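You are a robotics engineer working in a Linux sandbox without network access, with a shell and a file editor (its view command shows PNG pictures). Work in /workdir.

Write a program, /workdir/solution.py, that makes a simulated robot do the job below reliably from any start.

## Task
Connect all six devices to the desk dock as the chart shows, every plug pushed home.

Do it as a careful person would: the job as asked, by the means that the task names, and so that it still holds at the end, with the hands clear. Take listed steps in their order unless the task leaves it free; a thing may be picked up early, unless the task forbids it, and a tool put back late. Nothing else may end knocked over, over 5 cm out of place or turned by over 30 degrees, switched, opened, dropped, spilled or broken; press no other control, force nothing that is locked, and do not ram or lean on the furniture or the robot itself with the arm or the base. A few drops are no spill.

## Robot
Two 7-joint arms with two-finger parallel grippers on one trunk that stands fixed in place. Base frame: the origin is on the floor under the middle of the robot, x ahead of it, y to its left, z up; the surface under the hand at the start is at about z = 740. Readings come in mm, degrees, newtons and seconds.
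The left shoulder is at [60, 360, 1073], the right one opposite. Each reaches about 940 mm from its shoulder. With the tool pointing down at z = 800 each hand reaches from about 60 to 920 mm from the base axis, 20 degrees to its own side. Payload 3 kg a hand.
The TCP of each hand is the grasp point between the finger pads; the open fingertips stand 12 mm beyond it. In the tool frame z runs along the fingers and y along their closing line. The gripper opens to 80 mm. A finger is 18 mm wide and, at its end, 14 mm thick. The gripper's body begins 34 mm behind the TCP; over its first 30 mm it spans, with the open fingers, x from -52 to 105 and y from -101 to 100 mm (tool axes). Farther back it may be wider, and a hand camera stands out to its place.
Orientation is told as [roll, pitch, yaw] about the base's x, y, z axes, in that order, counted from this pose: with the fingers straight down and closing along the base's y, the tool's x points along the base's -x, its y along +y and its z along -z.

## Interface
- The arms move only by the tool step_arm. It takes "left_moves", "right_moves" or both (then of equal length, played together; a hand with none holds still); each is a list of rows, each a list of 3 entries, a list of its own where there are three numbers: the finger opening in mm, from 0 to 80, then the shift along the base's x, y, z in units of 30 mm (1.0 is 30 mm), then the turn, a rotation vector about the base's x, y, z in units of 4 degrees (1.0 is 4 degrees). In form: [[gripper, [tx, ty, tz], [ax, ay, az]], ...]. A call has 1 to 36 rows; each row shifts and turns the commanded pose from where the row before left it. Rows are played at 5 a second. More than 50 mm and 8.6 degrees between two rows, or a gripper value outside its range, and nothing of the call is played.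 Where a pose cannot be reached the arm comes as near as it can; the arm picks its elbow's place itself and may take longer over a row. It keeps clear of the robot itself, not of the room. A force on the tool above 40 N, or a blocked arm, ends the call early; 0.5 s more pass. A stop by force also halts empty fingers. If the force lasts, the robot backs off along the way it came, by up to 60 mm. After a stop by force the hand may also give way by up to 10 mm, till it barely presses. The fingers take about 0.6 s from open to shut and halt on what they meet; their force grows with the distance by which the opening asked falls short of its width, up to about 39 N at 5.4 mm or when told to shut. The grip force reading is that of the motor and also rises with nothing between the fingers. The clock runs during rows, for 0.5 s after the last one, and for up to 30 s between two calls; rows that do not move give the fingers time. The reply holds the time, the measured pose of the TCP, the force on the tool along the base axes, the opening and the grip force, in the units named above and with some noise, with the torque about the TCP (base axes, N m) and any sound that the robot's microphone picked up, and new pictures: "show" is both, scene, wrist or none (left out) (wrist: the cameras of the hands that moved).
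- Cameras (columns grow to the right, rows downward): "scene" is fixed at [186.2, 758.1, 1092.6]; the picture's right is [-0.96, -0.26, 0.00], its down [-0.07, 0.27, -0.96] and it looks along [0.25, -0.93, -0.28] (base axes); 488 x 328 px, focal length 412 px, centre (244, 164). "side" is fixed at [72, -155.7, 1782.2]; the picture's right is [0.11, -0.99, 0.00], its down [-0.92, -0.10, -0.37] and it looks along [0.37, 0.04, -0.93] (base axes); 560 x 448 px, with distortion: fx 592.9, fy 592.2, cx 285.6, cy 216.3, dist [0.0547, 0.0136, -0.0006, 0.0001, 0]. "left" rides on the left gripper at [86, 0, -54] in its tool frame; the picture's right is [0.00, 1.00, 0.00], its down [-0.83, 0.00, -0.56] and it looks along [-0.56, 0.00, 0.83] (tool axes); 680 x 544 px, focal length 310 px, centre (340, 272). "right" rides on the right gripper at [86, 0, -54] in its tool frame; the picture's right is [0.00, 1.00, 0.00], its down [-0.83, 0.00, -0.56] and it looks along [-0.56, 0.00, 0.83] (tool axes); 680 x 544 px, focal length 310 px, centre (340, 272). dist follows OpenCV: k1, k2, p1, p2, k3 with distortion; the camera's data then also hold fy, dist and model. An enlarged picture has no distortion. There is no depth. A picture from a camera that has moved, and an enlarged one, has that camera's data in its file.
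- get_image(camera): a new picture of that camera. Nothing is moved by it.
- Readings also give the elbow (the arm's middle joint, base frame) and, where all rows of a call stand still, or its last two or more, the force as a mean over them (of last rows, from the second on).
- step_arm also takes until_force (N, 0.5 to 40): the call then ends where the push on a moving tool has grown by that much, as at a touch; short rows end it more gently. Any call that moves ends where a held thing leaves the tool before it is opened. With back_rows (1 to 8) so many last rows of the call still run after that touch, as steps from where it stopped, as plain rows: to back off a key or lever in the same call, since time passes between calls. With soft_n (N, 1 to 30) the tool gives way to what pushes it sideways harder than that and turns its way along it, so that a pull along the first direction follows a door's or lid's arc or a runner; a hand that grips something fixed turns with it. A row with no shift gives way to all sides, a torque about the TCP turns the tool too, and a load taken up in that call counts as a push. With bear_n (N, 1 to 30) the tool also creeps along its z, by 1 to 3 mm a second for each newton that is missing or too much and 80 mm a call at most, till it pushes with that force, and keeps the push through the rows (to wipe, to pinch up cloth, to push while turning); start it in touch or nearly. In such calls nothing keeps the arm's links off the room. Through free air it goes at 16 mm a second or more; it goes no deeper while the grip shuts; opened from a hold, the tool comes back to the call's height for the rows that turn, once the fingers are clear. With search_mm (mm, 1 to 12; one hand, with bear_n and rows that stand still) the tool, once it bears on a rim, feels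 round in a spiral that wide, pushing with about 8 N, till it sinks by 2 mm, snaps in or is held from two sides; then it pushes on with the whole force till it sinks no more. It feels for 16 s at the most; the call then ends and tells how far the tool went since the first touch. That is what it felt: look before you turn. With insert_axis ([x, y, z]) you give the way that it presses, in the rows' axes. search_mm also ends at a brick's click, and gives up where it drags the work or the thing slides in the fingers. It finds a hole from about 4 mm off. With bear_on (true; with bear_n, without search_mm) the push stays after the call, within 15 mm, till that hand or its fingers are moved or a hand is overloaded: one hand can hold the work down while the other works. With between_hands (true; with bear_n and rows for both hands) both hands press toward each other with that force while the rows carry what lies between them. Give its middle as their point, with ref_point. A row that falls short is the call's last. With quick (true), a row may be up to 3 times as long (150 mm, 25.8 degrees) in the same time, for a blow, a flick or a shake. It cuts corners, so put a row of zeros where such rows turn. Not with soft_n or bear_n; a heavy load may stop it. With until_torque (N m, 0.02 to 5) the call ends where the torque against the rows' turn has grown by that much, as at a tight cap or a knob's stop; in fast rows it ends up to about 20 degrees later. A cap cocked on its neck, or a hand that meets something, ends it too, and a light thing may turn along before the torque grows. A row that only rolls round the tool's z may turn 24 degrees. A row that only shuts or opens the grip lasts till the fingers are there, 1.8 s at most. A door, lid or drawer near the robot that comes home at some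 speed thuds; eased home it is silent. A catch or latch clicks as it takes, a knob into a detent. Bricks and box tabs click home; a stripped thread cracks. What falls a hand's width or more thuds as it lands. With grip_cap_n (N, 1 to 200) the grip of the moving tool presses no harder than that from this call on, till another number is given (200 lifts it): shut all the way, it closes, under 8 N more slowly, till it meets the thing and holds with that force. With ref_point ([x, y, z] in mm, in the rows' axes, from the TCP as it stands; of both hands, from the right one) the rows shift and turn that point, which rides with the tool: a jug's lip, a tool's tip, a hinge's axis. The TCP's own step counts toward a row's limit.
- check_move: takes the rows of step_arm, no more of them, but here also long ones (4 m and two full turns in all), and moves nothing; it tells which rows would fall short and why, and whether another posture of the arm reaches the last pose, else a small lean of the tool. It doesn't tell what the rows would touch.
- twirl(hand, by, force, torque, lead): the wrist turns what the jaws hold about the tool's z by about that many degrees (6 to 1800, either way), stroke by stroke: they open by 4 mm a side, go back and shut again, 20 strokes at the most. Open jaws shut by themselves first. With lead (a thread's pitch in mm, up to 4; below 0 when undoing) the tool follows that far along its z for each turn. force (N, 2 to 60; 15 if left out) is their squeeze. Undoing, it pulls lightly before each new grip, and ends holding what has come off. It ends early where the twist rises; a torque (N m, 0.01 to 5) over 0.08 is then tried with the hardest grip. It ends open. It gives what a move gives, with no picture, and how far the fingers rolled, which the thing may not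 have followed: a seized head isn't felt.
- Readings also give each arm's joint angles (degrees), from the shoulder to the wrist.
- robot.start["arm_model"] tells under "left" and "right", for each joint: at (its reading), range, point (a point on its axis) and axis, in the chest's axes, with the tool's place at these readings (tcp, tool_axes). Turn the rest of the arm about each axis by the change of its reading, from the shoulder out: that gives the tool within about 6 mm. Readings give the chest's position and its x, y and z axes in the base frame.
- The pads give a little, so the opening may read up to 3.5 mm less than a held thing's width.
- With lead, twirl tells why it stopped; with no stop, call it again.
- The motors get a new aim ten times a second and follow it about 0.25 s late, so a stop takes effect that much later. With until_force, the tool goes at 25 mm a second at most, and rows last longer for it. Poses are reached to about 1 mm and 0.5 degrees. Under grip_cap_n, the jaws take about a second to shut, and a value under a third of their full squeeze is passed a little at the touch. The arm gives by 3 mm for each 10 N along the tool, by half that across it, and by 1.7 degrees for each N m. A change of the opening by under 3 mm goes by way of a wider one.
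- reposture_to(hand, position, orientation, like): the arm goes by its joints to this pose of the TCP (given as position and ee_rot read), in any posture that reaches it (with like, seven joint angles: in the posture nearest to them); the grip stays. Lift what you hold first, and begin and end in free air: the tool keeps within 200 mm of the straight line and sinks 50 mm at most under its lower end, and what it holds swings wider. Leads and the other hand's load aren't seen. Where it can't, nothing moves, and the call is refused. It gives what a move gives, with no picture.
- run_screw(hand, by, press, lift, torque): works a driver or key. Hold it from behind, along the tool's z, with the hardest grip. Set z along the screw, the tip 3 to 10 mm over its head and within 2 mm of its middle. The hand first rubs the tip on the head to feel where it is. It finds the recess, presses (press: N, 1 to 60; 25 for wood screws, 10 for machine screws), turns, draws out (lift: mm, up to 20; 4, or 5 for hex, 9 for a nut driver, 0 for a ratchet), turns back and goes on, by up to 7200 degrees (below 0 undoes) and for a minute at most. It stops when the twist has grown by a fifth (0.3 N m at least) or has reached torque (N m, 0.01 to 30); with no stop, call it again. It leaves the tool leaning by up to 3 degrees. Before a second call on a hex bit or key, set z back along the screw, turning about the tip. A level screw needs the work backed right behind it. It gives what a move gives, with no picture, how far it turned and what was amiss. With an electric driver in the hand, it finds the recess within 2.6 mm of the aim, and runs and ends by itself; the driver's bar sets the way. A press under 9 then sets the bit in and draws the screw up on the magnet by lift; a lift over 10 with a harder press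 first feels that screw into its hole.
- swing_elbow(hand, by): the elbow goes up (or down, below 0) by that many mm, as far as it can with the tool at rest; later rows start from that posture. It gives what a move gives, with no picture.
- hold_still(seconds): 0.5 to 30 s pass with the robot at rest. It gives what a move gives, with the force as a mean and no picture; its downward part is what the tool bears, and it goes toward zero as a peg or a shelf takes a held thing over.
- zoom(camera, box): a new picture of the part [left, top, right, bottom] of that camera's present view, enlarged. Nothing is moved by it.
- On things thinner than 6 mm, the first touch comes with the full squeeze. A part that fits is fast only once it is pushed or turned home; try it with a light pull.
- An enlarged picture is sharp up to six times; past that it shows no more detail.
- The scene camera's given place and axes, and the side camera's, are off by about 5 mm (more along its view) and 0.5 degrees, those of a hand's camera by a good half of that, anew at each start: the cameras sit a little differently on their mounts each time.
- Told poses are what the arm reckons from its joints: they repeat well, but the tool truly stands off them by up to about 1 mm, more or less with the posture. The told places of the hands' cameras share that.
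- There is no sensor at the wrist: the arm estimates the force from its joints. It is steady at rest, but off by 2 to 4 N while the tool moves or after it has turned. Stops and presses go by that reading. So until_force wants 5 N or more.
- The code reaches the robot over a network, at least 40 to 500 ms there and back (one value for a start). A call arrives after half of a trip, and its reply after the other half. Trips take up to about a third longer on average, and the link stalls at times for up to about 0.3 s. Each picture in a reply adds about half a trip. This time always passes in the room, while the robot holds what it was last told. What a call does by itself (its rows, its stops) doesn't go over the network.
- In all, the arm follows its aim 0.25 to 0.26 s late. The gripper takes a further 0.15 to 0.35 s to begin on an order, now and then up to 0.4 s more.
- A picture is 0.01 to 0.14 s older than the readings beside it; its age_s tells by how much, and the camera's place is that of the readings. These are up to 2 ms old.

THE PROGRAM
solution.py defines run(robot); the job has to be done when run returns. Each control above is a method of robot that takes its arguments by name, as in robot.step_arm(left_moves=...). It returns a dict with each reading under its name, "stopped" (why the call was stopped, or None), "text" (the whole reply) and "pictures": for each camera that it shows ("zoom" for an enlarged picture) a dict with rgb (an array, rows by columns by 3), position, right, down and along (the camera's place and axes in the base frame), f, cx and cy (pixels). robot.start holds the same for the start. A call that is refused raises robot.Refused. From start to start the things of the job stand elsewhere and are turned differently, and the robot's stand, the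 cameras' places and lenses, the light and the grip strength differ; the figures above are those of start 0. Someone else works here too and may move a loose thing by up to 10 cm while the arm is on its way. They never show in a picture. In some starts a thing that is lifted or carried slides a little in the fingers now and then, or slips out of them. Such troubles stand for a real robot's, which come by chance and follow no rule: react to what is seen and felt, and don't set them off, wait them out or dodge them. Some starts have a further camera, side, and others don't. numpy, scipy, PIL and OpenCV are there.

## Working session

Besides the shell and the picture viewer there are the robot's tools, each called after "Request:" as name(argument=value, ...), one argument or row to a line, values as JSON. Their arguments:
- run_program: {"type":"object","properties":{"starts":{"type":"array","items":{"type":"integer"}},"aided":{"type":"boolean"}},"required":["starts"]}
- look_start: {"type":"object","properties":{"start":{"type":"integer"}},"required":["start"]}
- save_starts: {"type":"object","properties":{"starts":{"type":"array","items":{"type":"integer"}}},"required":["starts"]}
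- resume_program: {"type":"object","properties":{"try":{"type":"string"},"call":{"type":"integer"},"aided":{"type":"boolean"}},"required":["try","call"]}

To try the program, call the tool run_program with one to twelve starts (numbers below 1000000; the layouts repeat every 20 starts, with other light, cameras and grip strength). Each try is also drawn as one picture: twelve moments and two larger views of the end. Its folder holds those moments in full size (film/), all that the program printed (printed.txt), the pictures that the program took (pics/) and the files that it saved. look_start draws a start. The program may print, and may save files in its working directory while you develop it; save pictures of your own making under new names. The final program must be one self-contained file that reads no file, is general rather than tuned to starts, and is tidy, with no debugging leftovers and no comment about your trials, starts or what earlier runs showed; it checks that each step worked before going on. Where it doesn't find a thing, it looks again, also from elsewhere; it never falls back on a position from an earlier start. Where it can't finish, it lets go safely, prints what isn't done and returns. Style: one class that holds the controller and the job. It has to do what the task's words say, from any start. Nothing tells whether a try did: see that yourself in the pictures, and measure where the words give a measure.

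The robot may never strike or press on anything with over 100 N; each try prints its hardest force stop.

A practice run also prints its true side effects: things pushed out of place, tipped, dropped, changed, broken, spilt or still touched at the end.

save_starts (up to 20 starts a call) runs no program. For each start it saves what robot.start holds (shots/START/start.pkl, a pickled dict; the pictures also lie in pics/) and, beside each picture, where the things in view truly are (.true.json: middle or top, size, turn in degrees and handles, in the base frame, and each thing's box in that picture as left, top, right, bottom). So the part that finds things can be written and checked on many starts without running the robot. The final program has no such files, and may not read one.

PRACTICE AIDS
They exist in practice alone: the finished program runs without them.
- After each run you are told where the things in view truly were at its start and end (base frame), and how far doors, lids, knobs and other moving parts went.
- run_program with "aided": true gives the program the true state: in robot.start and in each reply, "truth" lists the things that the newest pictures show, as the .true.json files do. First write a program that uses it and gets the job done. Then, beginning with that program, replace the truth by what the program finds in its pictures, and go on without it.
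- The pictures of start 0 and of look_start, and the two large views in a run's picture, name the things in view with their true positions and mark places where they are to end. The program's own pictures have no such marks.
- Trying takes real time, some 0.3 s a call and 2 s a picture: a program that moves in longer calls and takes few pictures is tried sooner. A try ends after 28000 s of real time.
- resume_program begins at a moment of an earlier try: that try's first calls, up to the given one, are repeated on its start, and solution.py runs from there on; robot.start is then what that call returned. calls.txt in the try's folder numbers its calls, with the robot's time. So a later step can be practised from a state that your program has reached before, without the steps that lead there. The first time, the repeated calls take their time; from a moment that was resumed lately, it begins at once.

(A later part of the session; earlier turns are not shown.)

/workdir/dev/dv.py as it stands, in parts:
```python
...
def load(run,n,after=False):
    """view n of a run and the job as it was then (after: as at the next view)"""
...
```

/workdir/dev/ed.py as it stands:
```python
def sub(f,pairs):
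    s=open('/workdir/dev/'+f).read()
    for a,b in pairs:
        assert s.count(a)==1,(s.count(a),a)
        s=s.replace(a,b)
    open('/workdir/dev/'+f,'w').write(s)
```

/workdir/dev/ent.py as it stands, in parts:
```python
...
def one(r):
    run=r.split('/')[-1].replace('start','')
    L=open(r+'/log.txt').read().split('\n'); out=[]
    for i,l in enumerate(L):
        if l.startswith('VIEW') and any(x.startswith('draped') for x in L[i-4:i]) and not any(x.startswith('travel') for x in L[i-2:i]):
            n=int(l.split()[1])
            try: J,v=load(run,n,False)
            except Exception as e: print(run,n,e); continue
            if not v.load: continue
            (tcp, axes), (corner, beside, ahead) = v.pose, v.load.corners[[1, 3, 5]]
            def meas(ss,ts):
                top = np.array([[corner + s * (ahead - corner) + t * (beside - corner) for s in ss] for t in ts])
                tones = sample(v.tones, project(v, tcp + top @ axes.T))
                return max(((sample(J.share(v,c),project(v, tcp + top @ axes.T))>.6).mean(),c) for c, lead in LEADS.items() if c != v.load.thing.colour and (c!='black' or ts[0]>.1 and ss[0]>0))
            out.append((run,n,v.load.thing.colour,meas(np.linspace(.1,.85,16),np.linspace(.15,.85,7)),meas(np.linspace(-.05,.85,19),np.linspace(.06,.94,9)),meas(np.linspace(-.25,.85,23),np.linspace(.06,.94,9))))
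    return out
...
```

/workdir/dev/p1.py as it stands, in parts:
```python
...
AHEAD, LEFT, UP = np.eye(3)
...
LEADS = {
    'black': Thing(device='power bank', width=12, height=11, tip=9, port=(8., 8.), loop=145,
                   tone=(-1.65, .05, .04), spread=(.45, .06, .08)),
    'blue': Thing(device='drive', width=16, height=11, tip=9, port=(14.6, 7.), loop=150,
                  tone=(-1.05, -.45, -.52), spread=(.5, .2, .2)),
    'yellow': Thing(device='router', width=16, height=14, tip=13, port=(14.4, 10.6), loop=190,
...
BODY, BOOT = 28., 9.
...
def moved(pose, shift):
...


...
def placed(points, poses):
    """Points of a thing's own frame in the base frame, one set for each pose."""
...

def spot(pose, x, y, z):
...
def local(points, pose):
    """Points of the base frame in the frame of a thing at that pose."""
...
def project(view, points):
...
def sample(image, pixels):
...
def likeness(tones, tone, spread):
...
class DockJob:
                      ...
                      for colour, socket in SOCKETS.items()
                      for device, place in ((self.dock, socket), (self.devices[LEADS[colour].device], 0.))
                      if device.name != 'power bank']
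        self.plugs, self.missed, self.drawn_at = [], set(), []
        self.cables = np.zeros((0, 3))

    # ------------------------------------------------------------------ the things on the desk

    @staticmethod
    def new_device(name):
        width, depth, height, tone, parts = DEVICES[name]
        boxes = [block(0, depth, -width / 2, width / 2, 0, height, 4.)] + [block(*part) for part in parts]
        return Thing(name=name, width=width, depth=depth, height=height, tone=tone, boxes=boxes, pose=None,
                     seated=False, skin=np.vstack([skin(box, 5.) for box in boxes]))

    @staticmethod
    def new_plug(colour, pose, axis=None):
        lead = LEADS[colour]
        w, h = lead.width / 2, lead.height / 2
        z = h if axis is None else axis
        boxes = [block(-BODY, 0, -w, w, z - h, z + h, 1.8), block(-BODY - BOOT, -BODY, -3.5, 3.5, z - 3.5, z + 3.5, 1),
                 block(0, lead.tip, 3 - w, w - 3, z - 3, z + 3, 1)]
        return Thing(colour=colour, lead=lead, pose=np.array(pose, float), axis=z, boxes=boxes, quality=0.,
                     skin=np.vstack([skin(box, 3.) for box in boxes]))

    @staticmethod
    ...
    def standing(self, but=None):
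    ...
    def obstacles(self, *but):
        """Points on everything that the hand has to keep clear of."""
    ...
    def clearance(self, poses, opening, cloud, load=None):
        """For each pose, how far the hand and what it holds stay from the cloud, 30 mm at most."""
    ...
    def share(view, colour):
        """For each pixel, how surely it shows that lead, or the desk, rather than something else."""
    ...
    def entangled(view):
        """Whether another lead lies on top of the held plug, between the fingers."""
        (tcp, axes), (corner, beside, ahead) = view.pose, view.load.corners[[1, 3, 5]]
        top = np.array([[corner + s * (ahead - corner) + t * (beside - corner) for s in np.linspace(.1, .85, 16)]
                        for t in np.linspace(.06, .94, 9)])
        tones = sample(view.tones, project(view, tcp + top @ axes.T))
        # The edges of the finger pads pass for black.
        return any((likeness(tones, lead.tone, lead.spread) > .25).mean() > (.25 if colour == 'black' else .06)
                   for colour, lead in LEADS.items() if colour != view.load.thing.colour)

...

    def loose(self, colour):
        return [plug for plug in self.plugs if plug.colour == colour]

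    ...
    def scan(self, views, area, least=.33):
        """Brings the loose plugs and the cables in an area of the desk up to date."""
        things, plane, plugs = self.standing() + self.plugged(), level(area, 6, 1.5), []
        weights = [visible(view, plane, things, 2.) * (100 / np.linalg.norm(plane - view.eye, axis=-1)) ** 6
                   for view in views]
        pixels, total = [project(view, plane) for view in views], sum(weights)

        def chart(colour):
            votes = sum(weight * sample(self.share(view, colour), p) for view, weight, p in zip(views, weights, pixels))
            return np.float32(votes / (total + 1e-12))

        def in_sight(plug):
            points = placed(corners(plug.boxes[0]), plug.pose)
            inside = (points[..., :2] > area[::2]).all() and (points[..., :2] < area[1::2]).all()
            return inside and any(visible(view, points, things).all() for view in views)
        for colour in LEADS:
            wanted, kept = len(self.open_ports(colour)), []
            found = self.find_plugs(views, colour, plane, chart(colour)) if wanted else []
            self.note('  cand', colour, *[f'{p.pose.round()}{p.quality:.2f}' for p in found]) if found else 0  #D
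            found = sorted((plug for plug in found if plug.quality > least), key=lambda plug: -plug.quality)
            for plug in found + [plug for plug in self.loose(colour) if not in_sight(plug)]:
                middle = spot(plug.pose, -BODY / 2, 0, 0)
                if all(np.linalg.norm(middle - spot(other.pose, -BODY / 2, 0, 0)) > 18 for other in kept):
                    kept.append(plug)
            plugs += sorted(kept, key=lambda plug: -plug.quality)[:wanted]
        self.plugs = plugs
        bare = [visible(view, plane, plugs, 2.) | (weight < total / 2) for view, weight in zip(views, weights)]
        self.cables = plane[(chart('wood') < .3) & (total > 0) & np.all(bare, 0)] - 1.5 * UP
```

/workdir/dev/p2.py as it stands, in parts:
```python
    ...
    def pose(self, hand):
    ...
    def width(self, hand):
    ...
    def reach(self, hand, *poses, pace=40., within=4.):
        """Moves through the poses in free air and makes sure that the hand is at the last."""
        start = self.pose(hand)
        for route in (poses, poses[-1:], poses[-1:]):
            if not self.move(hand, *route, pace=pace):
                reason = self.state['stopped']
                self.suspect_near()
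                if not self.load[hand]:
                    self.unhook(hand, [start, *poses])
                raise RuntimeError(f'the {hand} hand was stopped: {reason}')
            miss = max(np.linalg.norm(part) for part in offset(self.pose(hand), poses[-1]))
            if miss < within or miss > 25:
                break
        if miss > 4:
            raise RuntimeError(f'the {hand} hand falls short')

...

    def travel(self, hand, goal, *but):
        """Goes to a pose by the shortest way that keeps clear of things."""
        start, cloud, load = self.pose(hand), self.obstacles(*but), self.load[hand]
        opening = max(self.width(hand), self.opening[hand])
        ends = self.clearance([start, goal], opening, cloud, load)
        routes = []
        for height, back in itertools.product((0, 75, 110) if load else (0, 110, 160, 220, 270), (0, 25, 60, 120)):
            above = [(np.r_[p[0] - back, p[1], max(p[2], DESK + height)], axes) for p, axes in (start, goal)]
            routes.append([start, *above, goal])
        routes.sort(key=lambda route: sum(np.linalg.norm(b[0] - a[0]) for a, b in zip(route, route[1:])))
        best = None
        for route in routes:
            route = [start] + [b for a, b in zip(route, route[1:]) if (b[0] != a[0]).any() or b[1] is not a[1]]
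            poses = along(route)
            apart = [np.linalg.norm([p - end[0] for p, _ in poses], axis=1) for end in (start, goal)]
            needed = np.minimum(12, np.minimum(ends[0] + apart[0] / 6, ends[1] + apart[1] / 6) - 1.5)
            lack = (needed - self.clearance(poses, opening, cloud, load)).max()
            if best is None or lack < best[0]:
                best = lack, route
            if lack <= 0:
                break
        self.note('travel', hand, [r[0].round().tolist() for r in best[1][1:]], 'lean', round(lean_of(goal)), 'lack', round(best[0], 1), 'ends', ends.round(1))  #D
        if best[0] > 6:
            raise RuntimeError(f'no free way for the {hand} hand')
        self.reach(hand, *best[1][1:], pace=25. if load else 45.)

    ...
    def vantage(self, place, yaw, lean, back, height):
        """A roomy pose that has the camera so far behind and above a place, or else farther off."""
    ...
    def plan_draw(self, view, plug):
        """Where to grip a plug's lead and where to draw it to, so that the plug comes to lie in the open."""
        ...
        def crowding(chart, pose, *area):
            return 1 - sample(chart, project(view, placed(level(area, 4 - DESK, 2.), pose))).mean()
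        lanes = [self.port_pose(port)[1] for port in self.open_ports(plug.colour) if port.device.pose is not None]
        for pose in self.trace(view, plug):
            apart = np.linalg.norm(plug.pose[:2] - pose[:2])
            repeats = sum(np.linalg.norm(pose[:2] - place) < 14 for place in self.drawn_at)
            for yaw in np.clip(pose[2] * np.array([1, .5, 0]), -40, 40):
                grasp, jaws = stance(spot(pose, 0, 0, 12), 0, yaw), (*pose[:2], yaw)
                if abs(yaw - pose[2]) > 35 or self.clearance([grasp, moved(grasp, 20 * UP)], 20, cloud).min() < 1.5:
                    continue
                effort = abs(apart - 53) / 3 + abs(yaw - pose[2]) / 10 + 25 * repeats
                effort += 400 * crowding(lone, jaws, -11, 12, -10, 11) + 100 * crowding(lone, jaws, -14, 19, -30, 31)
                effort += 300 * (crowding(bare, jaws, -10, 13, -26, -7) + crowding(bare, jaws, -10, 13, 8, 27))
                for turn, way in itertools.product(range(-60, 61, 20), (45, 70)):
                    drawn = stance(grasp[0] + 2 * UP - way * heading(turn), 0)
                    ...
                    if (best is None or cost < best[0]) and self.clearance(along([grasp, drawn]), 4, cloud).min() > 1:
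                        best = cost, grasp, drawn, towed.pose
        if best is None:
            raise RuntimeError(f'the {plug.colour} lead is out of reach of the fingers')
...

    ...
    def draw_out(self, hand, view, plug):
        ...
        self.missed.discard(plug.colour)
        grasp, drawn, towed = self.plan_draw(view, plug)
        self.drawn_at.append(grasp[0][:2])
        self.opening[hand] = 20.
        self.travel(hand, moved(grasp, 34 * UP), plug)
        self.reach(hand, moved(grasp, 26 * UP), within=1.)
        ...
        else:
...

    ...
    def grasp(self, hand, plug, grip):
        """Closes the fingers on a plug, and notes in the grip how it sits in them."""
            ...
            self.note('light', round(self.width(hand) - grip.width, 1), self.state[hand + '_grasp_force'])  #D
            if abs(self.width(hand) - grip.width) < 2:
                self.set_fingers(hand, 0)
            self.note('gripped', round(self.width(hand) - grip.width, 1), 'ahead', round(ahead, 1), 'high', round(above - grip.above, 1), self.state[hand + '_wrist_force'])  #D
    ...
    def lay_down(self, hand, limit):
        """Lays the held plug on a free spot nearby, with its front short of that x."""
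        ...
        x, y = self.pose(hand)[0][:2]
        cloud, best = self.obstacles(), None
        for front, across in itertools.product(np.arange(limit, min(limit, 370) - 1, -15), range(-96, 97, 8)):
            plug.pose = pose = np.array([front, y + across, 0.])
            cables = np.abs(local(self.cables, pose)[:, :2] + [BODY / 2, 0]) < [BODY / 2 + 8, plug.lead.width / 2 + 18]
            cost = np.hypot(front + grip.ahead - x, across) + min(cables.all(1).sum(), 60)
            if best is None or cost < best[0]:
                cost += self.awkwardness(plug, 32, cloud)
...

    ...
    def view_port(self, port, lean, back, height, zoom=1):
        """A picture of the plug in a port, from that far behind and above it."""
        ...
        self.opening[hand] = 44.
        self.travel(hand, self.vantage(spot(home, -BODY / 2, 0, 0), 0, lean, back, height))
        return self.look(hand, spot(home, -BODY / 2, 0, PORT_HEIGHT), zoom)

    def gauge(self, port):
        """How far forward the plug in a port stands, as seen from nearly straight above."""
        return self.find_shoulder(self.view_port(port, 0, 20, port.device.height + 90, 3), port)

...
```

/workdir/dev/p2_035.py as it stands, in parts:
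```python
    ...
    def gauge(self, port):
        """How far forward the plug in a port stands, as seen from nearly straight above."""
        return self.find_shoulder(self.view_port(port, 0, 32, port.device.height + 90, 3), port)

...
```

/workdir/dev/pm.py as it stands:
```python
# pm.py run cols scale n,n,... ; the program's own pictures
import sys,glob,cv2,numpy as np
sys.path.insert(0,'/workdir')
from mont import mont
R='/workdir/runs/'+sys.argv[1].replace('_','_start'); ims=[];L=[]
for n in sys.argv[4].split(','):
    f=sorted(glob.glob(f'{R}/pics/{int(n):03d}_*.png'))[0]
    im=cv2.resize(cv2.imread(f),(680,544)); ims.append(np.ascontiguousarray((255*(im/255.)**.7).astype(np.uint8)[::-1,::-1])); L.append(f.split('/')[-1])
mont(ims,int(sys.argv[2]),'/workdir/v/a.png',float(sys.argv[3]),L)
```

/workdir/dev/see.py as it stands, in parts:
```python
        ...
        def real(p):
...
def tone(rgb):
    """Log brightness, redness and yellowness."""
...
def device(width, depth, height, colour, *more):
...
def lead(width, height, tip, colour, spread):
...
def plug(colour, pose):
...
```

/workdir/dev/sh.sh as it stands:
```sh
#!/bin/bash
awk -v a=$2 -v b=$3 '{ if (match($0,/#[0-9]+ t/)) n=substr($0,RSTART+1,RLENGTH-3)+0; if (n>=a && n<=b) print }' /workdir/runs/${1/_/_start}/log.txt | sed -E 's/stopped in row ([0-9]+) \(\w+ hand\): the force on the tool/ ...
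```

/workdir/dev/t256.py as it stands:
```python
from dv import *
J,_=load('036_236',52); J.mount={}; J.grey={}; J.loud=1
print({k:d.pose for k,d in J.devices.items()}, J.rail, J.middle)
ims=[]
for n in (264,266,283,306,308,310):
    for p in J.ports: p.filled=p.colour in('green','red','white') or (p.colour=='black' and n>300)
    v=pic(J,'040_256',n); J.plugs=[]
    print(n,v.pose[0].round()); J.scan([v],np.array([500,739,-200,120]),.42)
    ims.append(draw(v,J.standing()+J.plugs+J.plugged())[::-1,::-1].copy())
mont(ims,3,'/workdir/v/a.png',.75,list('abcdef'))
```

View /workdir/v/a.png

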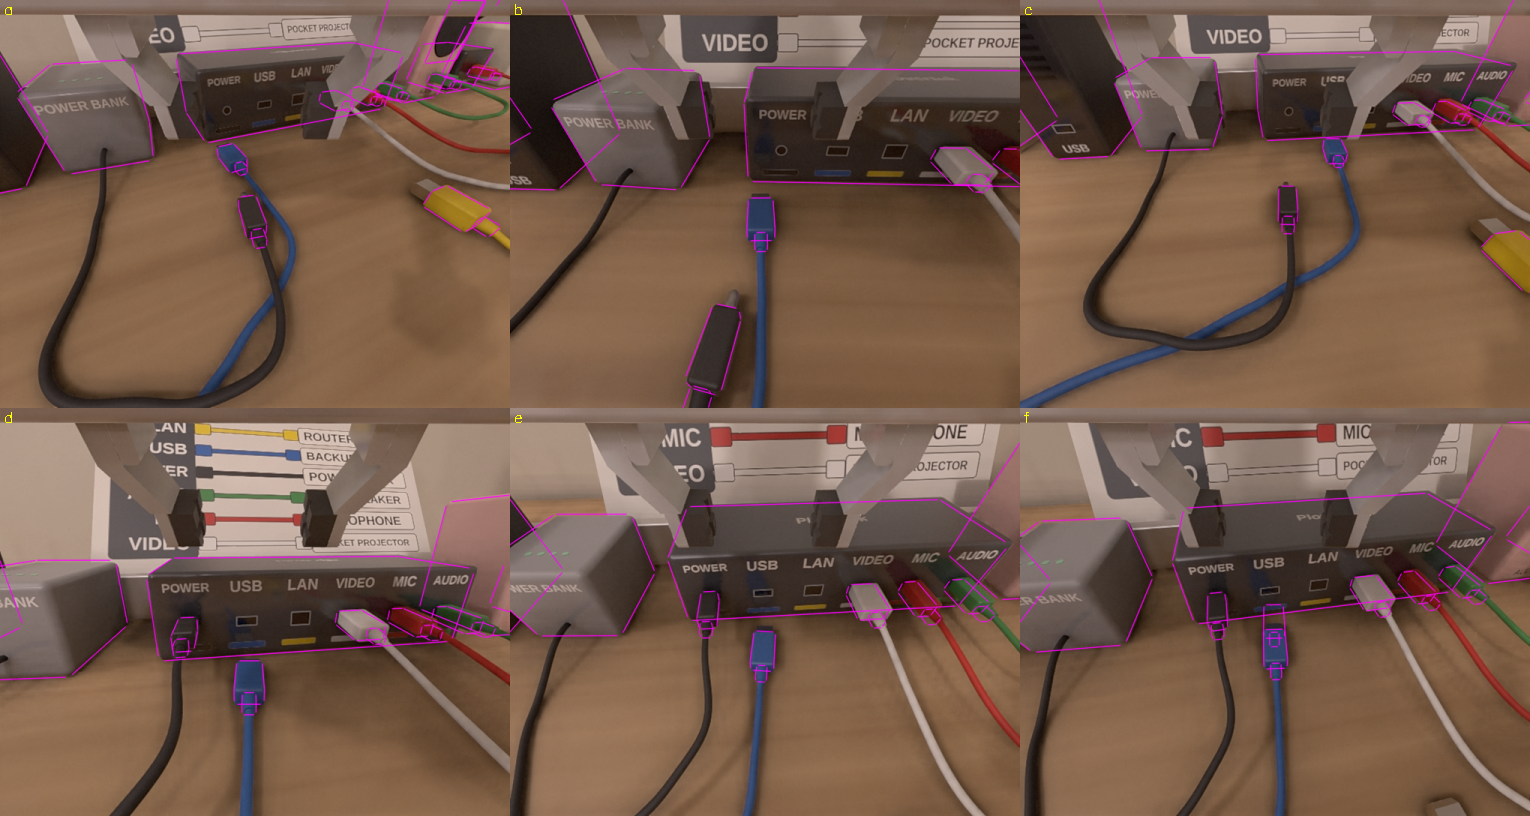

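```bash
cd /workdir/dev; bash sh.sh 036_231 240 248 190; echo; bash sh.sh 036_226 128 135 230; echo; bash sh.sh 036_237 97 103 230; ls ../runs/040_start245/pics/*.png | sed 's/.*\///' | awk -F_ '$1>=300 && $1<=560' | tr '\n' ' '; awk '$2>560 && $2<910 && $4!="step_arm"' ../runs/040_start245/calls.txt | tr '\n' ';'
```

```text
#240 t432.1 r n6 p[487.6, -88.5, 790.3] r[0.1, -14.1, -0.2] F[-1.6, -0.8, 0.3] w30.1  
travel right [[414.0, -103.0, 814.0]] lean 22 lack -5.1 ends [17.1 30. ]
#241 t434.1 r n4 p[413.4, -103.6, 813.6] r[-0.1, -22.1, 15.6] F[-1.8, 0.5, 0.3] w44.0  
VIEW 49 #242 cpu 53
cand white [515. -89.  -0.]0.37 [515. -89.  -0.]0.37 [524. -88.  -2.]0.34
cand red [ 427. -101.   11.]0.59
sighted red [427.1 -99.   15.5] -> [ 426.6 -101.1   11. ] 0.59
DRAW red [ 426.6 -101.1   11. ] 36 [ 356.9 -117.3  752. ] [334.4 -78.3 754. ] [407.8 -68.5   3.3]
travel right [[357.0, -117.0, 786.0]] lean 0 lack -18.0 ends [30. 30.]
#243 t437.2 r n5 p[356.8, -116.6, 785.8] r[-0.2, 0.0, 0.0] F[0.8, 0.4, -0.1] w20.0  
#244 t438.3 r n2 p[356.8, -117.8, 778.2] r[0.3, 0.2, 0.1] F[-0.4, -0.3, 0.2] w20.0  
#245 t440.2 r n6 p[357.4, -116.9, 759.8] r[-0.2, 0.0, 0.0] F[-3.1, -1.5, 1.4] w20.0  
#246 t442.2 r n9 p[357.3, -116.8, 755.8] r[-0.3, -0.1, 0.0] F[0.6, 0.4, -0.3] w20.0 STOP6 
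#247 t443.8 r n4 p[357.1, -116.7, 785.4] r[-0.2, 0.0, 0.0] F[0.4, 0.6, -3.1] w20.0  
TROUBLE the fingers do not get down to the desk beside the red lead
travel right [[409.0, -104.0, 812.0]] lean 14 lack -13.0 ends [25. 30.]
#248 t445.6 r n4 p[409.6, -104.8, 812.3] r[0.2, -13.9, 10.9] F[2.6, 0.0, -1.5] w44.0  
VIEW 50 #249 cpu 54
cand white [515. -89.  -0.]0.41 [516. -90.  -2.]0.41 [523. -89.  -2.]0.36
cand red [ 427. -101.   11.]0.57
sighted red [ 426.6 -101.1   11. ] -> [ 427.3 -100.5   11. ] 0.57
DRAW red [ 427.3 -100.5   11. ] 43 [ 341.  -121.3  752. ] [318.5 -82.3 754. ] [412.  -74.2   3.3]
travel right [[341.0, -121.0, 786.0]] lean 0 lack -18.0 ends [30. 30.]

#129 t242.3 r n7 p[431.3, -213.0, 812.9] r[-0.1, -14.6, -44.9] F[-1.0, 1.1, 0.0] w43.7  
VIEW 32 #130 cpu 33
cand black [ 590. -360.   -1.]0.01 [ 557. -353.   88.]0.02
cand yellow [ 377. -370. -113.]0.02 [ 403. -317.   78.]0.02 [ 413. -214.   -4.]0.01 [ 418. -238.   29.]0.01 [ 387. -319.   44.]0.03
cand white [ 567. -356.   94.]0.00
cand red [ 462. -306.    4.]0.78 [ 456. -307.    2.]0.48 [ 415. -316.  -15.]0.26 [ 457. -328.  -90.]0.46 [ 404. -293.   10.]0.24
cand green [ 441. -226.  -61.]0.84 [ 441. -225.  -60.]0.82 [ 442. -228.  -63.]0.81
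sighted green [ 441.2 -228.   -62.5] -> [ 441.4 -226.4  -61. ] 0.84
pick green namespace(lean=14, ahead=-16, above=np.float64(9.920845775708967), width=12, opening=26)
travel right [[434.0, -212.0, 777.0]] lean 14 lack -7.9 ends [30.  19.9]
#131 t244.9 r n4 p[432.1, -213.7, 795.0] r[0.7, -15.2, -53.2] F[-1.6, 1.6, 0.2] w25.8  ['right hand out of reach, approached as far as the arm can: row 2 (row 2: joint 3, 5 at its end (1 is at the shoulder); short by 7.0 mm and 3.
#132 t246.0 r n3 p[430.7, -214.8, 782.1] r[1.3, -15.9, -58.9] F[-1.3, 0.9, 0.0] w25.8  ['right hand out of reach, approached as far as the arm can: row 2 (row 2: joint 3, 5 at its end (1 is at the shoulder); short by 6.0 mm and 3.
#133 t247.0 r n2 p[431.0, -214.8, 781.4] r[1.3, -15.9, -59.4] F[-1.4, 0.9, 0.2] w25.8  ['right hand out of reach, approached as far as the arm can: row 1 (row 1: joint 3, 5 at its end (1 is at the shoulder); short by 5.0 mm and 3.
TROUBLE the right hand falls short
NEXT black dock bla10 blu165 blu305 yel290 yel430 whi295 whi435 red170 red310 gre50
travel right [[431.0, -215.0, 1000.0]] lean 0 lack -2.7 ends [14.7 30. ]
#134 t248.2 r n10 p[429.5, -215.4, 818.2] r[0.2, -14.6, -49.2] F[-2.7, 0.4, 0.9] w25.8  ['right hand out of reach, approached as far as the arm can: row 2 (row 2: joint 3, 5 at its end (1 is at the shoulder); short by 12.0 mm and 
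#135 t250.1 r n10 p[418.0, -215.6, 882.7] r[0.7, -14.9, -49.4] F[-1.9, 0.3, 0.5] w25.8  ['right hand out of reach, approached as far as the arm can: row 6 (row 6: joint 5, 6 at its end (1 is at the shoulder); short by 15.0 mm and 

#97 t167.9 r n2 p[433.5, -258.8, 755.6] r[0.6, -15.2, -60.9] F[-0.1, 1.1, 0.6] w11.6  
gripped -0.4 ahead -15.7 high 0.2 [-0.1, 1.1, 0.6]
draped 0
#98 t169.7 r n5 p[434.1, -258.7, 795.8] r[0.6, -15.2, -60.9] F[-0.5, -0.6, -0.6] w11.6  
VIEW 25 #99 cpu 30
lay down green (np.float64(39.343809229587066), array([ 489.2, -258.7,    0. ]))
travel right [[473.0, -259.0, 791.0]] lean 14 lack -8.9 ends [20.9 30. ]
#100 t172.1 r n10 p[457.2, -258.0, 792.5] r[-0.9, -15.4, -23.8] F[1.5, 0.8, -0.7] w11.6  ['right hand out of reach, approached as far as the arm can: row 6 (row 6: joint 3, 5 at its end (1 is at the shoulder); short by 4.0 mm and 
#101 t173.1 r n5 p[460.9, -258.2, 792.1] r[-1.5, -15.8, -14.8] F[0.8, 1.4, 0.4] w11.6  ['right hand out of reach, approached as far as the arm can: row 2 (row 2: joint 3, 5 at its end (1 is at the shoulder); short by 4.0 mm and 4.
#102 t173.9 r n4 p[462.1, -257.9, 792.0] r[-1.2, -16.2, -12.4] F[2.3, 0.3, -0.6] w11.6  ['right hand out of reach, approached as far as the arm can: row 1 (row 1: joint 3, 5 at its end (1 is at the shoulder); short by 3.0 mm and 3
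TROUBLE the right hand falls short
lay down green (np.float64(11.343809229587066), array([ 489.2, -257.9,    0. ]))
travel right [[473.0, -258.0, 791.0]] lean 14 lack -18.0 ends [30. 30.]
#103 t174.9 r n3 p[463.4, -258.4, 791.5] r[-1.6, -16.5, -9.3] F[1.2, 1.0, 0.0] w11.6  ['right hand out of reach, approached as far as the arm can: row 1 (row 1: joint 3, 5 at its end (1 is at the shoulder); short by 5.0 mm and 4.0
302_right.png 309_zoom.png 316_right.png 325_zoom.png 328_zoom.png 345_left.png 351_right.png 356_left.png 363_left.png 369_right.png 378_zoom.png 381_zoom.png 388_zoom.png 391_right.png 400_zoom.png 407_zoom.png 409_right.png 420_right.png 422_right.png 433_right.png 435_right.png 437_right.png 444_right.png 451_right.png 454_right.png 461_right.png 468_right.png 470_right.png 477_right.png 488_right.png 499_left.png 505_right.png 507_right.png 517_right.png 524_zoom.png 527_zoom.png 537_zoom.png 539_right.png 546_zoom.png 549_zoom.png 556_zoom.png 558_zoom.png 276 563.0 s get_image;284 582.4 s zoom;287 586.2 s zoom;300 618.1 s reposture_to;301 620.9 s reposture_to;303 624.3 s get_image;305 630.3 s reposture_to;306 633.1 s reposture_to;308 635.3 s get_image;310 640.2 s reposture_to;311 643.0 s reposture_to;313 646.1 s get_image;320 659.1 s get_image;322 665.0 s reposture_to;323 667.8 s reposture_to;325 670.9 s get_image;334 687.8 s zoom;337 691.0 s zoom;344 703.8 s zoom;346 709.0 s get_image;355 725.4 s zoom;362 738.5 s zoom;364 742.9 s get_image;374 765.3 s get_image;376 768.8 s get_image;386 788.9 s get_image;388 792.2 s get_image;390 796.8 s get_image;397 810.5 s get_image;404 823.8 s get_image;406 828.5 s get_image;413 841.7 s get_image;420 854.9 s get_image;422 859.0 s get_image;429 871.9 s get_image;439 892.1 s get_image;447 909.8 s reposture_to;
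```

```bash
cd /workdir; python dev/pm.py 040_245 4 .56 316,325,328,369,409,420,422,433,437,444,454,477; cd dev; python3 - <<'P'
import re,glob
# second descent in every draw: height at the end of both descents
for r in sorted(glob.glob('../runs/03[0-9]_*')):
    try: L=open(r+'/log.txt').read().split('\n')
    except: continue
    for i,l in enumerate(L):
        if l.startswith('DRAW'):
            o=[]
            for x in L[i+1:i+9]:
                m=re.search(r' n(\d+) p\[([\d.]+), ([-\d.]+), ([\d.]+)\].*F(\[.*?\]) w([\d.]+).*?\] (stopped in row \d+)?',x)
                if m and float(m[4])<770 and float(m[6])>15: o.append(f'{m[4]}{m[5]}{"!"+m[7][-2:] if m[7] else ""}')
            print(r[8:],l.split()[1],*o[:2])
P
```

```text
031_start145 green 760.3[0.1, 0.1, 0.0] 752.6[0.3, -1.1, 0.7]
031_start145 red 763.4[-2.0, -0.7, 7.0] 763.6[0.1, 1.2, 0.8]
031_start145 white 755.7[0.3, 0.0, -1.0] 752.4[-1.0, -0.2, 0.6]
031_start145 white 756.2[-0.5, -0.3, 2.2]
031_start145 white 754.9[0.2, -0.4, 0.9] 752.5[0.8, 1.1, -1.0]
031_start145 white 756.3[-2.0, -0.6, 2.3] 756.0[1.6, -0.2, 4.1]
031_start145 red 760.0[1.1, -1.1, 0.0] 756.2[-0.9, 1.0, 1.9]
031_start145 red 761.2[-0.6, 0.1, 0.4] 752.8[0.9, -0.3, 0.2]
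031_start145 white 760.6[-0.2, -0.7, 0.5] 756.3[0.9, -0.3, 2.7]
031_start145 white 761.4[-0.6, 0.8, 0.1] 756.3[0.4, -0.2, 1.0]
031_start145 red 761.3[-0.3, -0.7, -0.2] 756.6[-0.3, 0.6, 1.1]
031_start145 red 760.7[-1.1, 0.4, 0.4] 756.5[-0.7, 0.2, 2.6]
031_start145 red 760.7[0.9, -1.1, 0.8] 756.3[-0.9, 0.5, 0.1]
031_start145 red 760.5[-0.6, 0.6, 0.6] 756.5[0.2, 0.4, 1.4]
031_start147 black 760.0[0.3, 0.5, 0.0] 752.3[1.5, -0.4, -0.4]
031_start149 black 759.6[2.0, -0.1, 0.0] 753.1[-0.6, 0.9, 1.9]
031_start151 blue 760.4[-0.7, 0.4, 2.3] 752.9[0.7, 0.3, -0.6]
031_start151 red 759.8[1.0, 0.2, -0.7] 752.4[0.9, 0.9, 1.3]
031_start151 white 759.6[-0.7, -1.0, 0.9] 752.5[-0.2, 1.8, 1.1]
032_start165 red 760.6[0.4, -1.4, 1.6] 752.0[-0.1, 0.9, -0.8]
032_start171 blue 760.1[-0.6, -2.6, 1.3] 752.5[-0.6, 0.3, -0.4]
032_start171 red 760.4[1.0, 1.2, -2.0] 752.4[0.2, 1.2, -1.3]
032_start171 white 759.5[2.3, -0.6, -0.6] 752.6[0.0, 1.6, 0.5]
032_start171 white 759.8[0.3, 0.8, 1.1] 752.6[-0.2, -0.5, -0.4]
034_start185 red 760.5[0.5, -0.1, 1.4] 752.2[-0.4, 0.0, 0.8]
034_start187 black 760.5[-0.4, 0.8, -2.4] 752.4[0.7, -0.7, 1.7]
034_start187 black 760.3[-0.5, -1.1, 1.9] 752.4[1.2, -0.1, -0.5]
035_start203 black 760.5[-1.6, -1.5, -0.2] 752.2[2.9, -0.6, 1.4]
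035_start205 red 760.0[-0.1, -0.2, 0.3] 752.7[0.1, -0.6, 0.9]
035_start205 white 760.4[0.7, 1.4, 0.2] 752.5[-1.1, -0.5, 0.3]
035_start205 white 759.4[1.3, 0.1, 0.1] 752.3[-1.3, 0.7, -0.2]
035_start205 white 759.6[-0.1, -0.1, 0.8] 752.4[0.3, -1.2, -1.2]
035_start207 black 759.8[-0.1, 1.4, -0.6] 752.3[-0.1, -0.2, -0.9]
035_start211 blue 759.4[1.1, -0.5, 1.5] 751.9[-0.3, 0.8, -0.6]
035_start211 red 759.9[-0.5, 0.7, -0.3] 752.3[-0.6, 1.0, -0.8]
035_start215 white 760.5[-0.6, 0.3, 0.4] 752.8[-0.3, 0.1, 0.3]
036_start225 white 760.0[0.8, -0.3, -0.8] 752.7[-1.1, 1.2, 1.5]
036_start225 white 759.7[-0.3, -0.2, 0.9] 752.4[0.7, 0.6, 0.9]
036_start225 yellow 760.5[1.2, -0.6, -1.8] 752.2[-0.5, -0.8, 2.2]
036_start227 black 759.4[-2.0, -1.2, 0.9] 753.1[0.9, 1.8, -0.1]
036_start231 blue 760.3[0.1, -1.2, 1.1] 751.7[-1.1, -0.2, 0.1]
036_start231 red 759.8[-3.1, -1.5, 1.4] 755.8[0.6, 0.4, -0.3]
036_start231 red 759.7[-0.2, 2.3, 0.8] 752.9[-1.1, 0.2, 1.6]
036_start231 white 760.5[0.0, 0.7, 1.6] 752.4[0.6, -0.5, -1.2]
```

View /workdir/v/a.png

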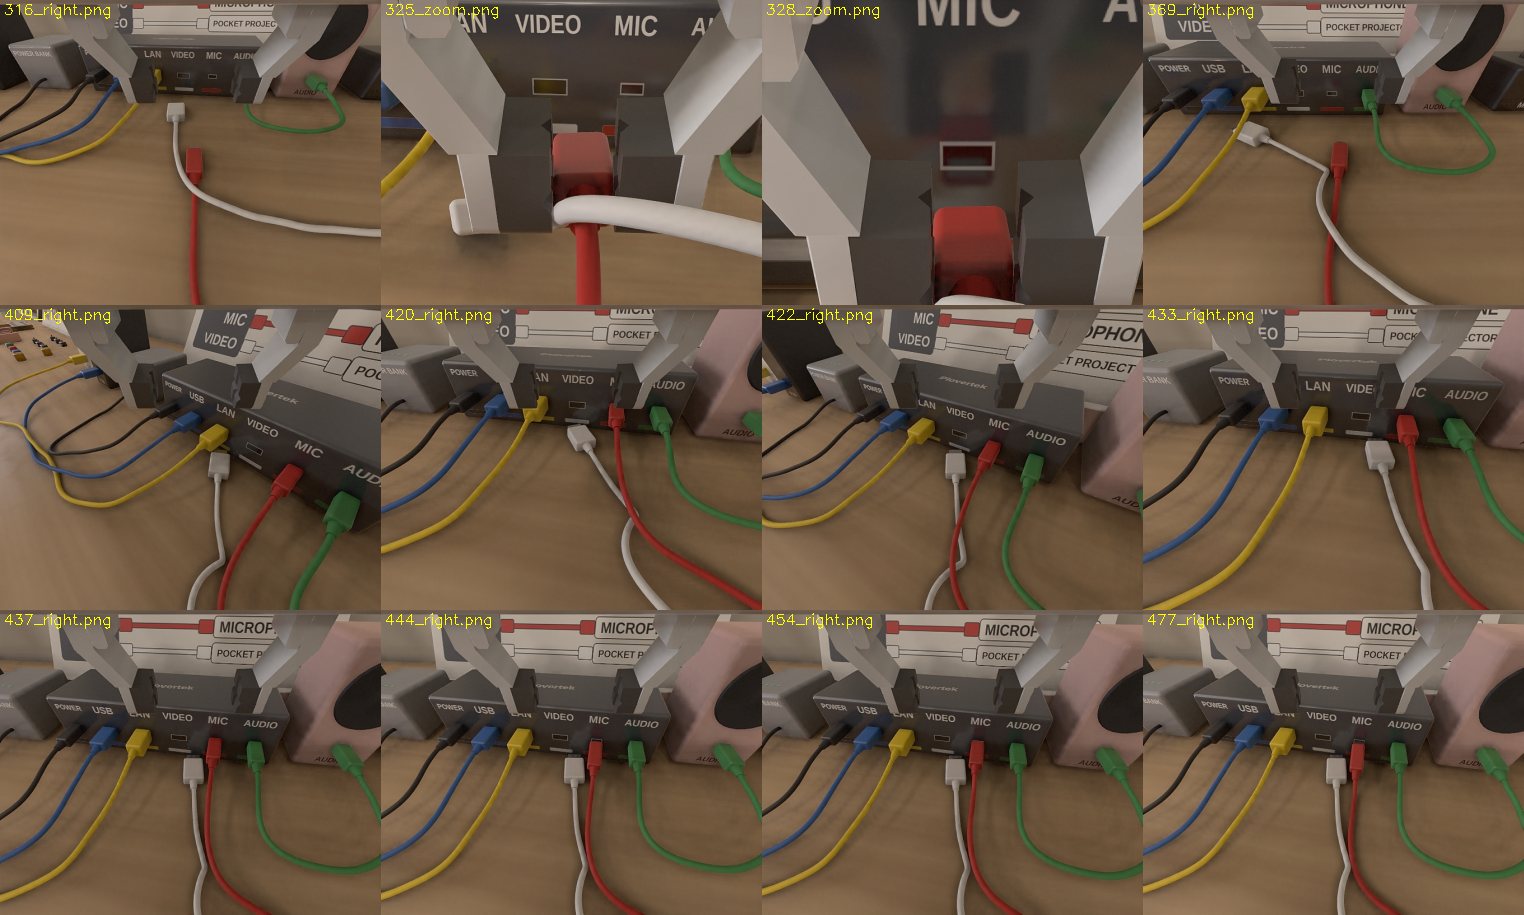

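```bash
cd /workdir/dev; python3 - <<'P'
import glob,collections
c=collections.Counter()
for r in sorted(glob.glob('../runs/03[2456]_*')):
    L=open(r+'/log.txt').read().split('\n')
    for i,l in enumerate(L):
        if l.startswith('light'):
            v=float(l.split()[1]); c[round(v*4)/4]+=1
            if v>.45: print(r[8:],l,'|',[x for x in L[i+1:i+3] if x.startswith('gripped')][:1])
print(sorted(c.items()))
s=open('ent.py').read()
s=s.replace("max(((sample(J.share(v,c),project(v, tcp + top @ axes.T))>.6).mean(),c) for c, lead in LEADS.items() if c != v.load.thing.colour and (c!='black' or ts[0]>.1 and ss[0]>0))","max(((likeness(tones, (lead.tone[0]+.15*(c=='white'),)+lead.tone[1:], lead.spread) > .25).mean(),c) for c, lead in LEADS.items() if c != v.load.thing.colour and c!='black')")
s=s.replace("meas(np.linspace(-.05,.85,19),np.linspace(.06,.94,9)),meas(np.linspace(-.25,.85,23),np.linspace(.06,.94,9))","meas(np.linspace(-.5,.85,28),np.linspace(.06,.94,9)),meas(np.linspace(-.7,.85,32),np.linspace(.06,.94,9))").replace('[:14]','[:8]')
open('ent.py','w').write(s)
P
python ent.py
```

```text
034_start185 light 2.6 10.1 | ['gripped 2.6 ahead -19.7 high 0.3 [0.3, 0.6, 0.2]']
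034_start185 light 2.1 10.1 | ['gripped 2.1 ahead -20.0 high 4.0 [0.7, 1.6, -1.2]']
035_start205 light 0.6 8.4 | ['gripped -0.3 ahead -19.4 high 0.4 [1.3, 1.2, 0.9]']
035_start205 light 1.6 11.4 | ['gripped -0.1 ahead -20.1 high 0.2 [0.3, -2.0, 1.6]']
036_start225 light 2.1 8.5 | ['gripped 2.1 ahead -19.8 high 0.5 [-1.7, -0.7, 0.7]']
036_start225 light 1.4 6.8 | ['gripped -0.6 ahead -20.6 high 4.0 [-1.6, 0.5, 0.2]']
[(-0.5, 167), (-0.25, 153), (0.0, 148), (0.25, 126), (0.5, 1), (1.5, 2), (2.0, 2), (2.5, 1)]
379
035_205 56 red 0.47white 0.32white 0.28white
035_205 59 red 0.00yellow 0.15white 0.20white
036_225 65 white 0.00yellow 0.09yellow 0.08yellow
036_225 54 red 0.00yellow 0.08white 0.12white
036_225 37 blue 0.00yellow 0.02yellow 0.03yellow
032_179 32 red 0.00yellow 0.01white 0.01white
032_169 31 red 0.00yellow 0.01white 0.02white
034_189 31 red 0.00yellow 0.01white 0.02white

035_205 56 red 0.47white 0.32white 0.28white
035_205 59 red 0.00yellow 0.15white 0.20white
036_225 54 red 0.00yellow 0.08white 0.12white
036_225 65 white 0.00yellow 0.09yellow 0.08yellow
036_237 31 blue 0.00yellow 0.00yellow 0.03white
036_225 37 blue 0.00yellow 0.02yellow 0.03yellow
032_169 31 red 0.00yellow 0.01white 0.02white
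034_189 31 red 0.00yellow 0.01white 0.02white
```

```bash
cd /workdir/dev; python3 - <<'P'
from ed import sub
sub('p1.py',[
("for s in np.linspace(.1, .85, 16)]","for s in np.linspace(-.5, .85, 28)]"),
("Whether another lead lies on top of the held plug, between the fingers.","Whether another lead lies on the held plug or across its rear end."),
("boxes=boxes, quality=0.,","boxes=boxes, quality=.6,"),
("""                middle = spot(plug.pose, -BODY / 2, 0, 0)
                if all(np.linalg.norm(middle - spot(other.pose, -BODY / 2, 0, 0)) > 18 for other in kept):
                    kept.append(plug)
""","""                if not any(self.overlaps(plug, other) for other in kept):
                    kept.append(plug)
"""),
("""            found = sorted((plug for plug in found if plug.quality > least), key=lambda plug: -plug.quality)
""","""            found = [plug for plug in found if plug.quality > least and not any(
                self.overlaps(plug, device) for device in self.standing())]
            found.sort(key=lambda plug: -plug.quality)
"""),
("""    def loose(self, colour):
""","""    @staticmethod
    def overlaps(plug, thing):
        \"\"\"Whether a supposed plug runs into another plug or into a device, so that it can't be real.\"\"\"
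        spine = placed([(-back, 0, 0) for back in np.linspace(0, BODY, 8)], plug.pose)[0]
        margin = 2 if hasattr(thing, 'lead') else -1
        return any((np.abs(local(spine, thing.pose) - box.middle) < box.half + margin)[:, :2].all(1).any()
                   for box in thing.boxes)

    def loose(self, colour):
"""),
])
sub('p2.py',[
("self.view_port(port, 0, 20, port.device.height + 90, 3)","self.view_port(port, 0, 32, port.device.height + 90, 3)"),
("            if abs(self.width(hand) - grip.width) < 2:\n","            if -2.5 < self.width(hand) - grip.width < 1:\n"),
("""        cloud, best = self.obstacles(), None
        for front, across in""","""        cloud, best = self.obstacles(), None
        boots = np.reshape([spot(other.pose, -BODY, 0, 0) for other in self.plugs], (-1, 3))[:, :2]
        for front, across in"""),
("""            cost = np.hypot(front + grip.ahead - x, across) + min(cables.all(1).sum(), 60)
""","""            # Its lead sweeps the desk behind it, and should not come to lie on another plug.
            swept = np.abs(boots - [front - 85, y + across / 2]) < [65, abs(across) / 2 + 12]
            cost = np.hypot(front + grip.ahead - x, across) + min(cables.all(1).sum(), 60) + 100 * swept.all(1).any()
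"""),
("""                if abs(yaw - pose[2]) > 35 or self.clearance([grasp, moved(grasp, 20 * UP)], 20, cloud).min() < 1.5:
                    continue
                effort = abs(apart - 53) / 3 + abs(yaw - pose[2]) / 10 + 25 * repeats
""","""                askew = abs(yaw - pose[2])
                opening = 20 + max(askew - 12, 0) / 2
                if askew > 35 or self.clearance([grasp, moved(grasp, 20 * UP)], opening, cloud).min() < 1.5:
                    continue
                effort = abs(apart - 53) / 3 + askew / 10 + 25 * repeats
"""),
("best = cost, grasp, drawn, towed.pose\n","best = cost, grasp, drawn, towed.pose, opening\n"),
("""        grasp, drawn, towed = self.plan_draw(view, plug)
        self.drawn_at.append(grasp[0][:2])
        self.opening[hand] = 20.
""","""        grasp, drawn, towed, self.opening[hand] = self.plan_draw(view, plug)
        self.drawn_at.append(grasp[0][:2])
"""),
("""    def travel(self, hand, goal, *but):
""","""    def travel(self, hand, goal, *but, within=4.):
"""),
("self.reach(hand, *best[1][1:], pace=25. if load else 45.)","self.reach(hand, *best[1][1:], pace=25. if load else 45., within=within)"),
("        if miss > 4:\n","        if miss > max(within, 4):\n"),
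("self.vantage(spot(home, -BODY / 2, 0, 0), 0, lean, back, height))","self.vantage(spot(home, -BODY / 2, 0, 0), 0, lean, back, height), within=15.)"),
])
P
python t256.py | grep -v yellow | tail -4; cat > tlay.py <<'P'
from dv import *
import re
class Stop(Exception): pass
for r in sorted(glob.glob('/workdir/runs/03[456]_*')):
    run=r.split('/')[-1].replace('start',''); L=open(r+'/log.txt').read().split('\n'); n=0; last=None
    for i,l in enumerate(L):
        if l.startswith('VIEW'): n=int(l.split()[1])
        if l.startswith('lay down'):
            J,v=load(run,n)
            if not v.load: continue
            old=eval(l.split(' ',3)[3].replace('np.float64','float').replace('array','list'))[1]
            J.load[v.hand]=v.load; J.pose=lambda h:v.pose; J.check_hold=lambda h:0
            def tr(h,g,*a): raise Stop(g[0])
            J.travel=tr
            lim=[x for x in (J.rail-112,J.rail-150) if abs((x-old[0])/15-round((x-old[0])/15))<.02]
            try: J.lay_down(v.hand,lim[0] if lim else old[0])
            except Stop as e:
                new=e.args[0][:2]-[v.load.grip.ahead,0]
                print(run,n,l.split()[2],(v.pose[0][:2]-[v.load.grip.ahead,0]).round(),'old',np.round(old[:2]),'new',new.round(),'CHANGED' if np.abs(new-old[:2]).max()>9 else '')
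P
python tlay.py
```

```text
308 [621. -52. 843.]
  cand blue [634. -54.  -8.]0.82 [634. -53.  -8.]0.80 [660. -60. -15.]0.42
310 [619. -50. 842.]
  cand blue [634. -53.  -8.]0.78 [660. -58.  -9.]0.54 [628. -54. -14.]0.43
034_181 22 red [ 528. -166.] old [ 527. -118.] new [ 527. -118.] 
034_181 48 blue [526.  38.] old [527.  -2.] new [527.  -2.] 
034_185 30 green [ 516. -266.] old [ 539. -266.] new [ 539. -266.] 
034_185 54 white [ 565. -111.] old [562. -79.] new [472. -63.] CHANGED
034_186 26 red [439. -86.] old [466. -70.] new [466. -70.] 
034_186 33 green [ 452. -216.] old [ 488. -216.] new [ 488. -216.] 
034_186 57 white [514. -46.] old [511. -30.] new [511. -30.] 
034_187 26 red [465. -73.] old [512. -65.] new [512. -65.] 
034_187 29 green [ 476. -219.] old [ 489. -219.] new [ 489. -219.] 
034_192 42 red [ 502. -133.] old [ 512. -117.] new [ 512. -117.] 
034_196 10 blue [619. 229.] old [578. 197.] new [578. 197.] 
034_196 52 blue [628.  -1.] old [627. -49.] new [627. -49.] 
034_199 10 yellow [570. 330.] old [528. 298.] new [528. 298.] 
035_201 23 red [ 527. -166.] old [ 527. -126.] new [ 527. -126.] 
035_201 48 blue [528.  36.] old [527.  -4.] new [527.  -4.] 
035_205 30 green [ 516. -268.] old [ 539. -268.] new [ 539. -268.] 
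035_205 54 white [ 566. -111.] old [562. -79.] new [472. -63.] CHANGED
035_205 70 white [568. -79.] old [494. -79.] new [494. -79.] 
035_208 44 blue [461.  68.] old [482.  52.] new [482.  52.] 
035_210 24 red [ 627. -131.] old [ 626. -123.] new [ 626. -123.] 
035_211 74 white [ 510. -114.] old [511. -90.] new [406. -58.] CHANGED
035_213 44 green [ 545. -311.] old [ 589. -311.] new [ 589. -311.] 
035_215 26 green [ 585. -373.] old [ 589. -373.] new [ 589. -373.] 
035_216 10 blue [620. 230.] old [579. 198.] new [579. 198.] 
035_216 52 blue [629.  -1.] old [628. -49.] new [628. -49.] 
035_217 25 green [ 452. -258.] old [ 489. -258.] new [ 489. -258.] 
035_217 25 green [ 452. -258.] old [ 489. -258.] new [ 489. -258.] 
036_225 28 green [ 516. -266.] old [ 539. -266.] new [ 539. -266.] 
036_225 52 white [ 566. -110.] old [562. -78.] new [472. -62.] CHANGED
036_226 53 green [ 450. -213.] old [ 489. -213.] new [ 489. -213.] 
036_226 59 white [512. -46.] old [512. -22.] new [512. -22.] 
036_231 48 white [ 510. -114.] old [512. -90.] new [407. -58.] CHANGED
036_232 42 red [ 503. -132.] old [ 512. -116.] new [ 512. -116.] 
036_233 28 green [ 543. -316.] old [ 589. -316.] new [ 589. -316.] 
036_236 10 blue [621. 228.] old [578. 196.] new [578. 196.] 
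036_236 52 blue [628.  -3.] old [626. -51.] new [626. -51.] 
036_237 25 green [ 450. -259.] old [ 489. -259.] new [ 489. -259.] 
036_237 25 green [ 450. -259.] old [ 489. -258.] new [ 489. -259.] 
036_239 10 yellow [568. 329.] old [528. 297.] new [528. 297.] 
```

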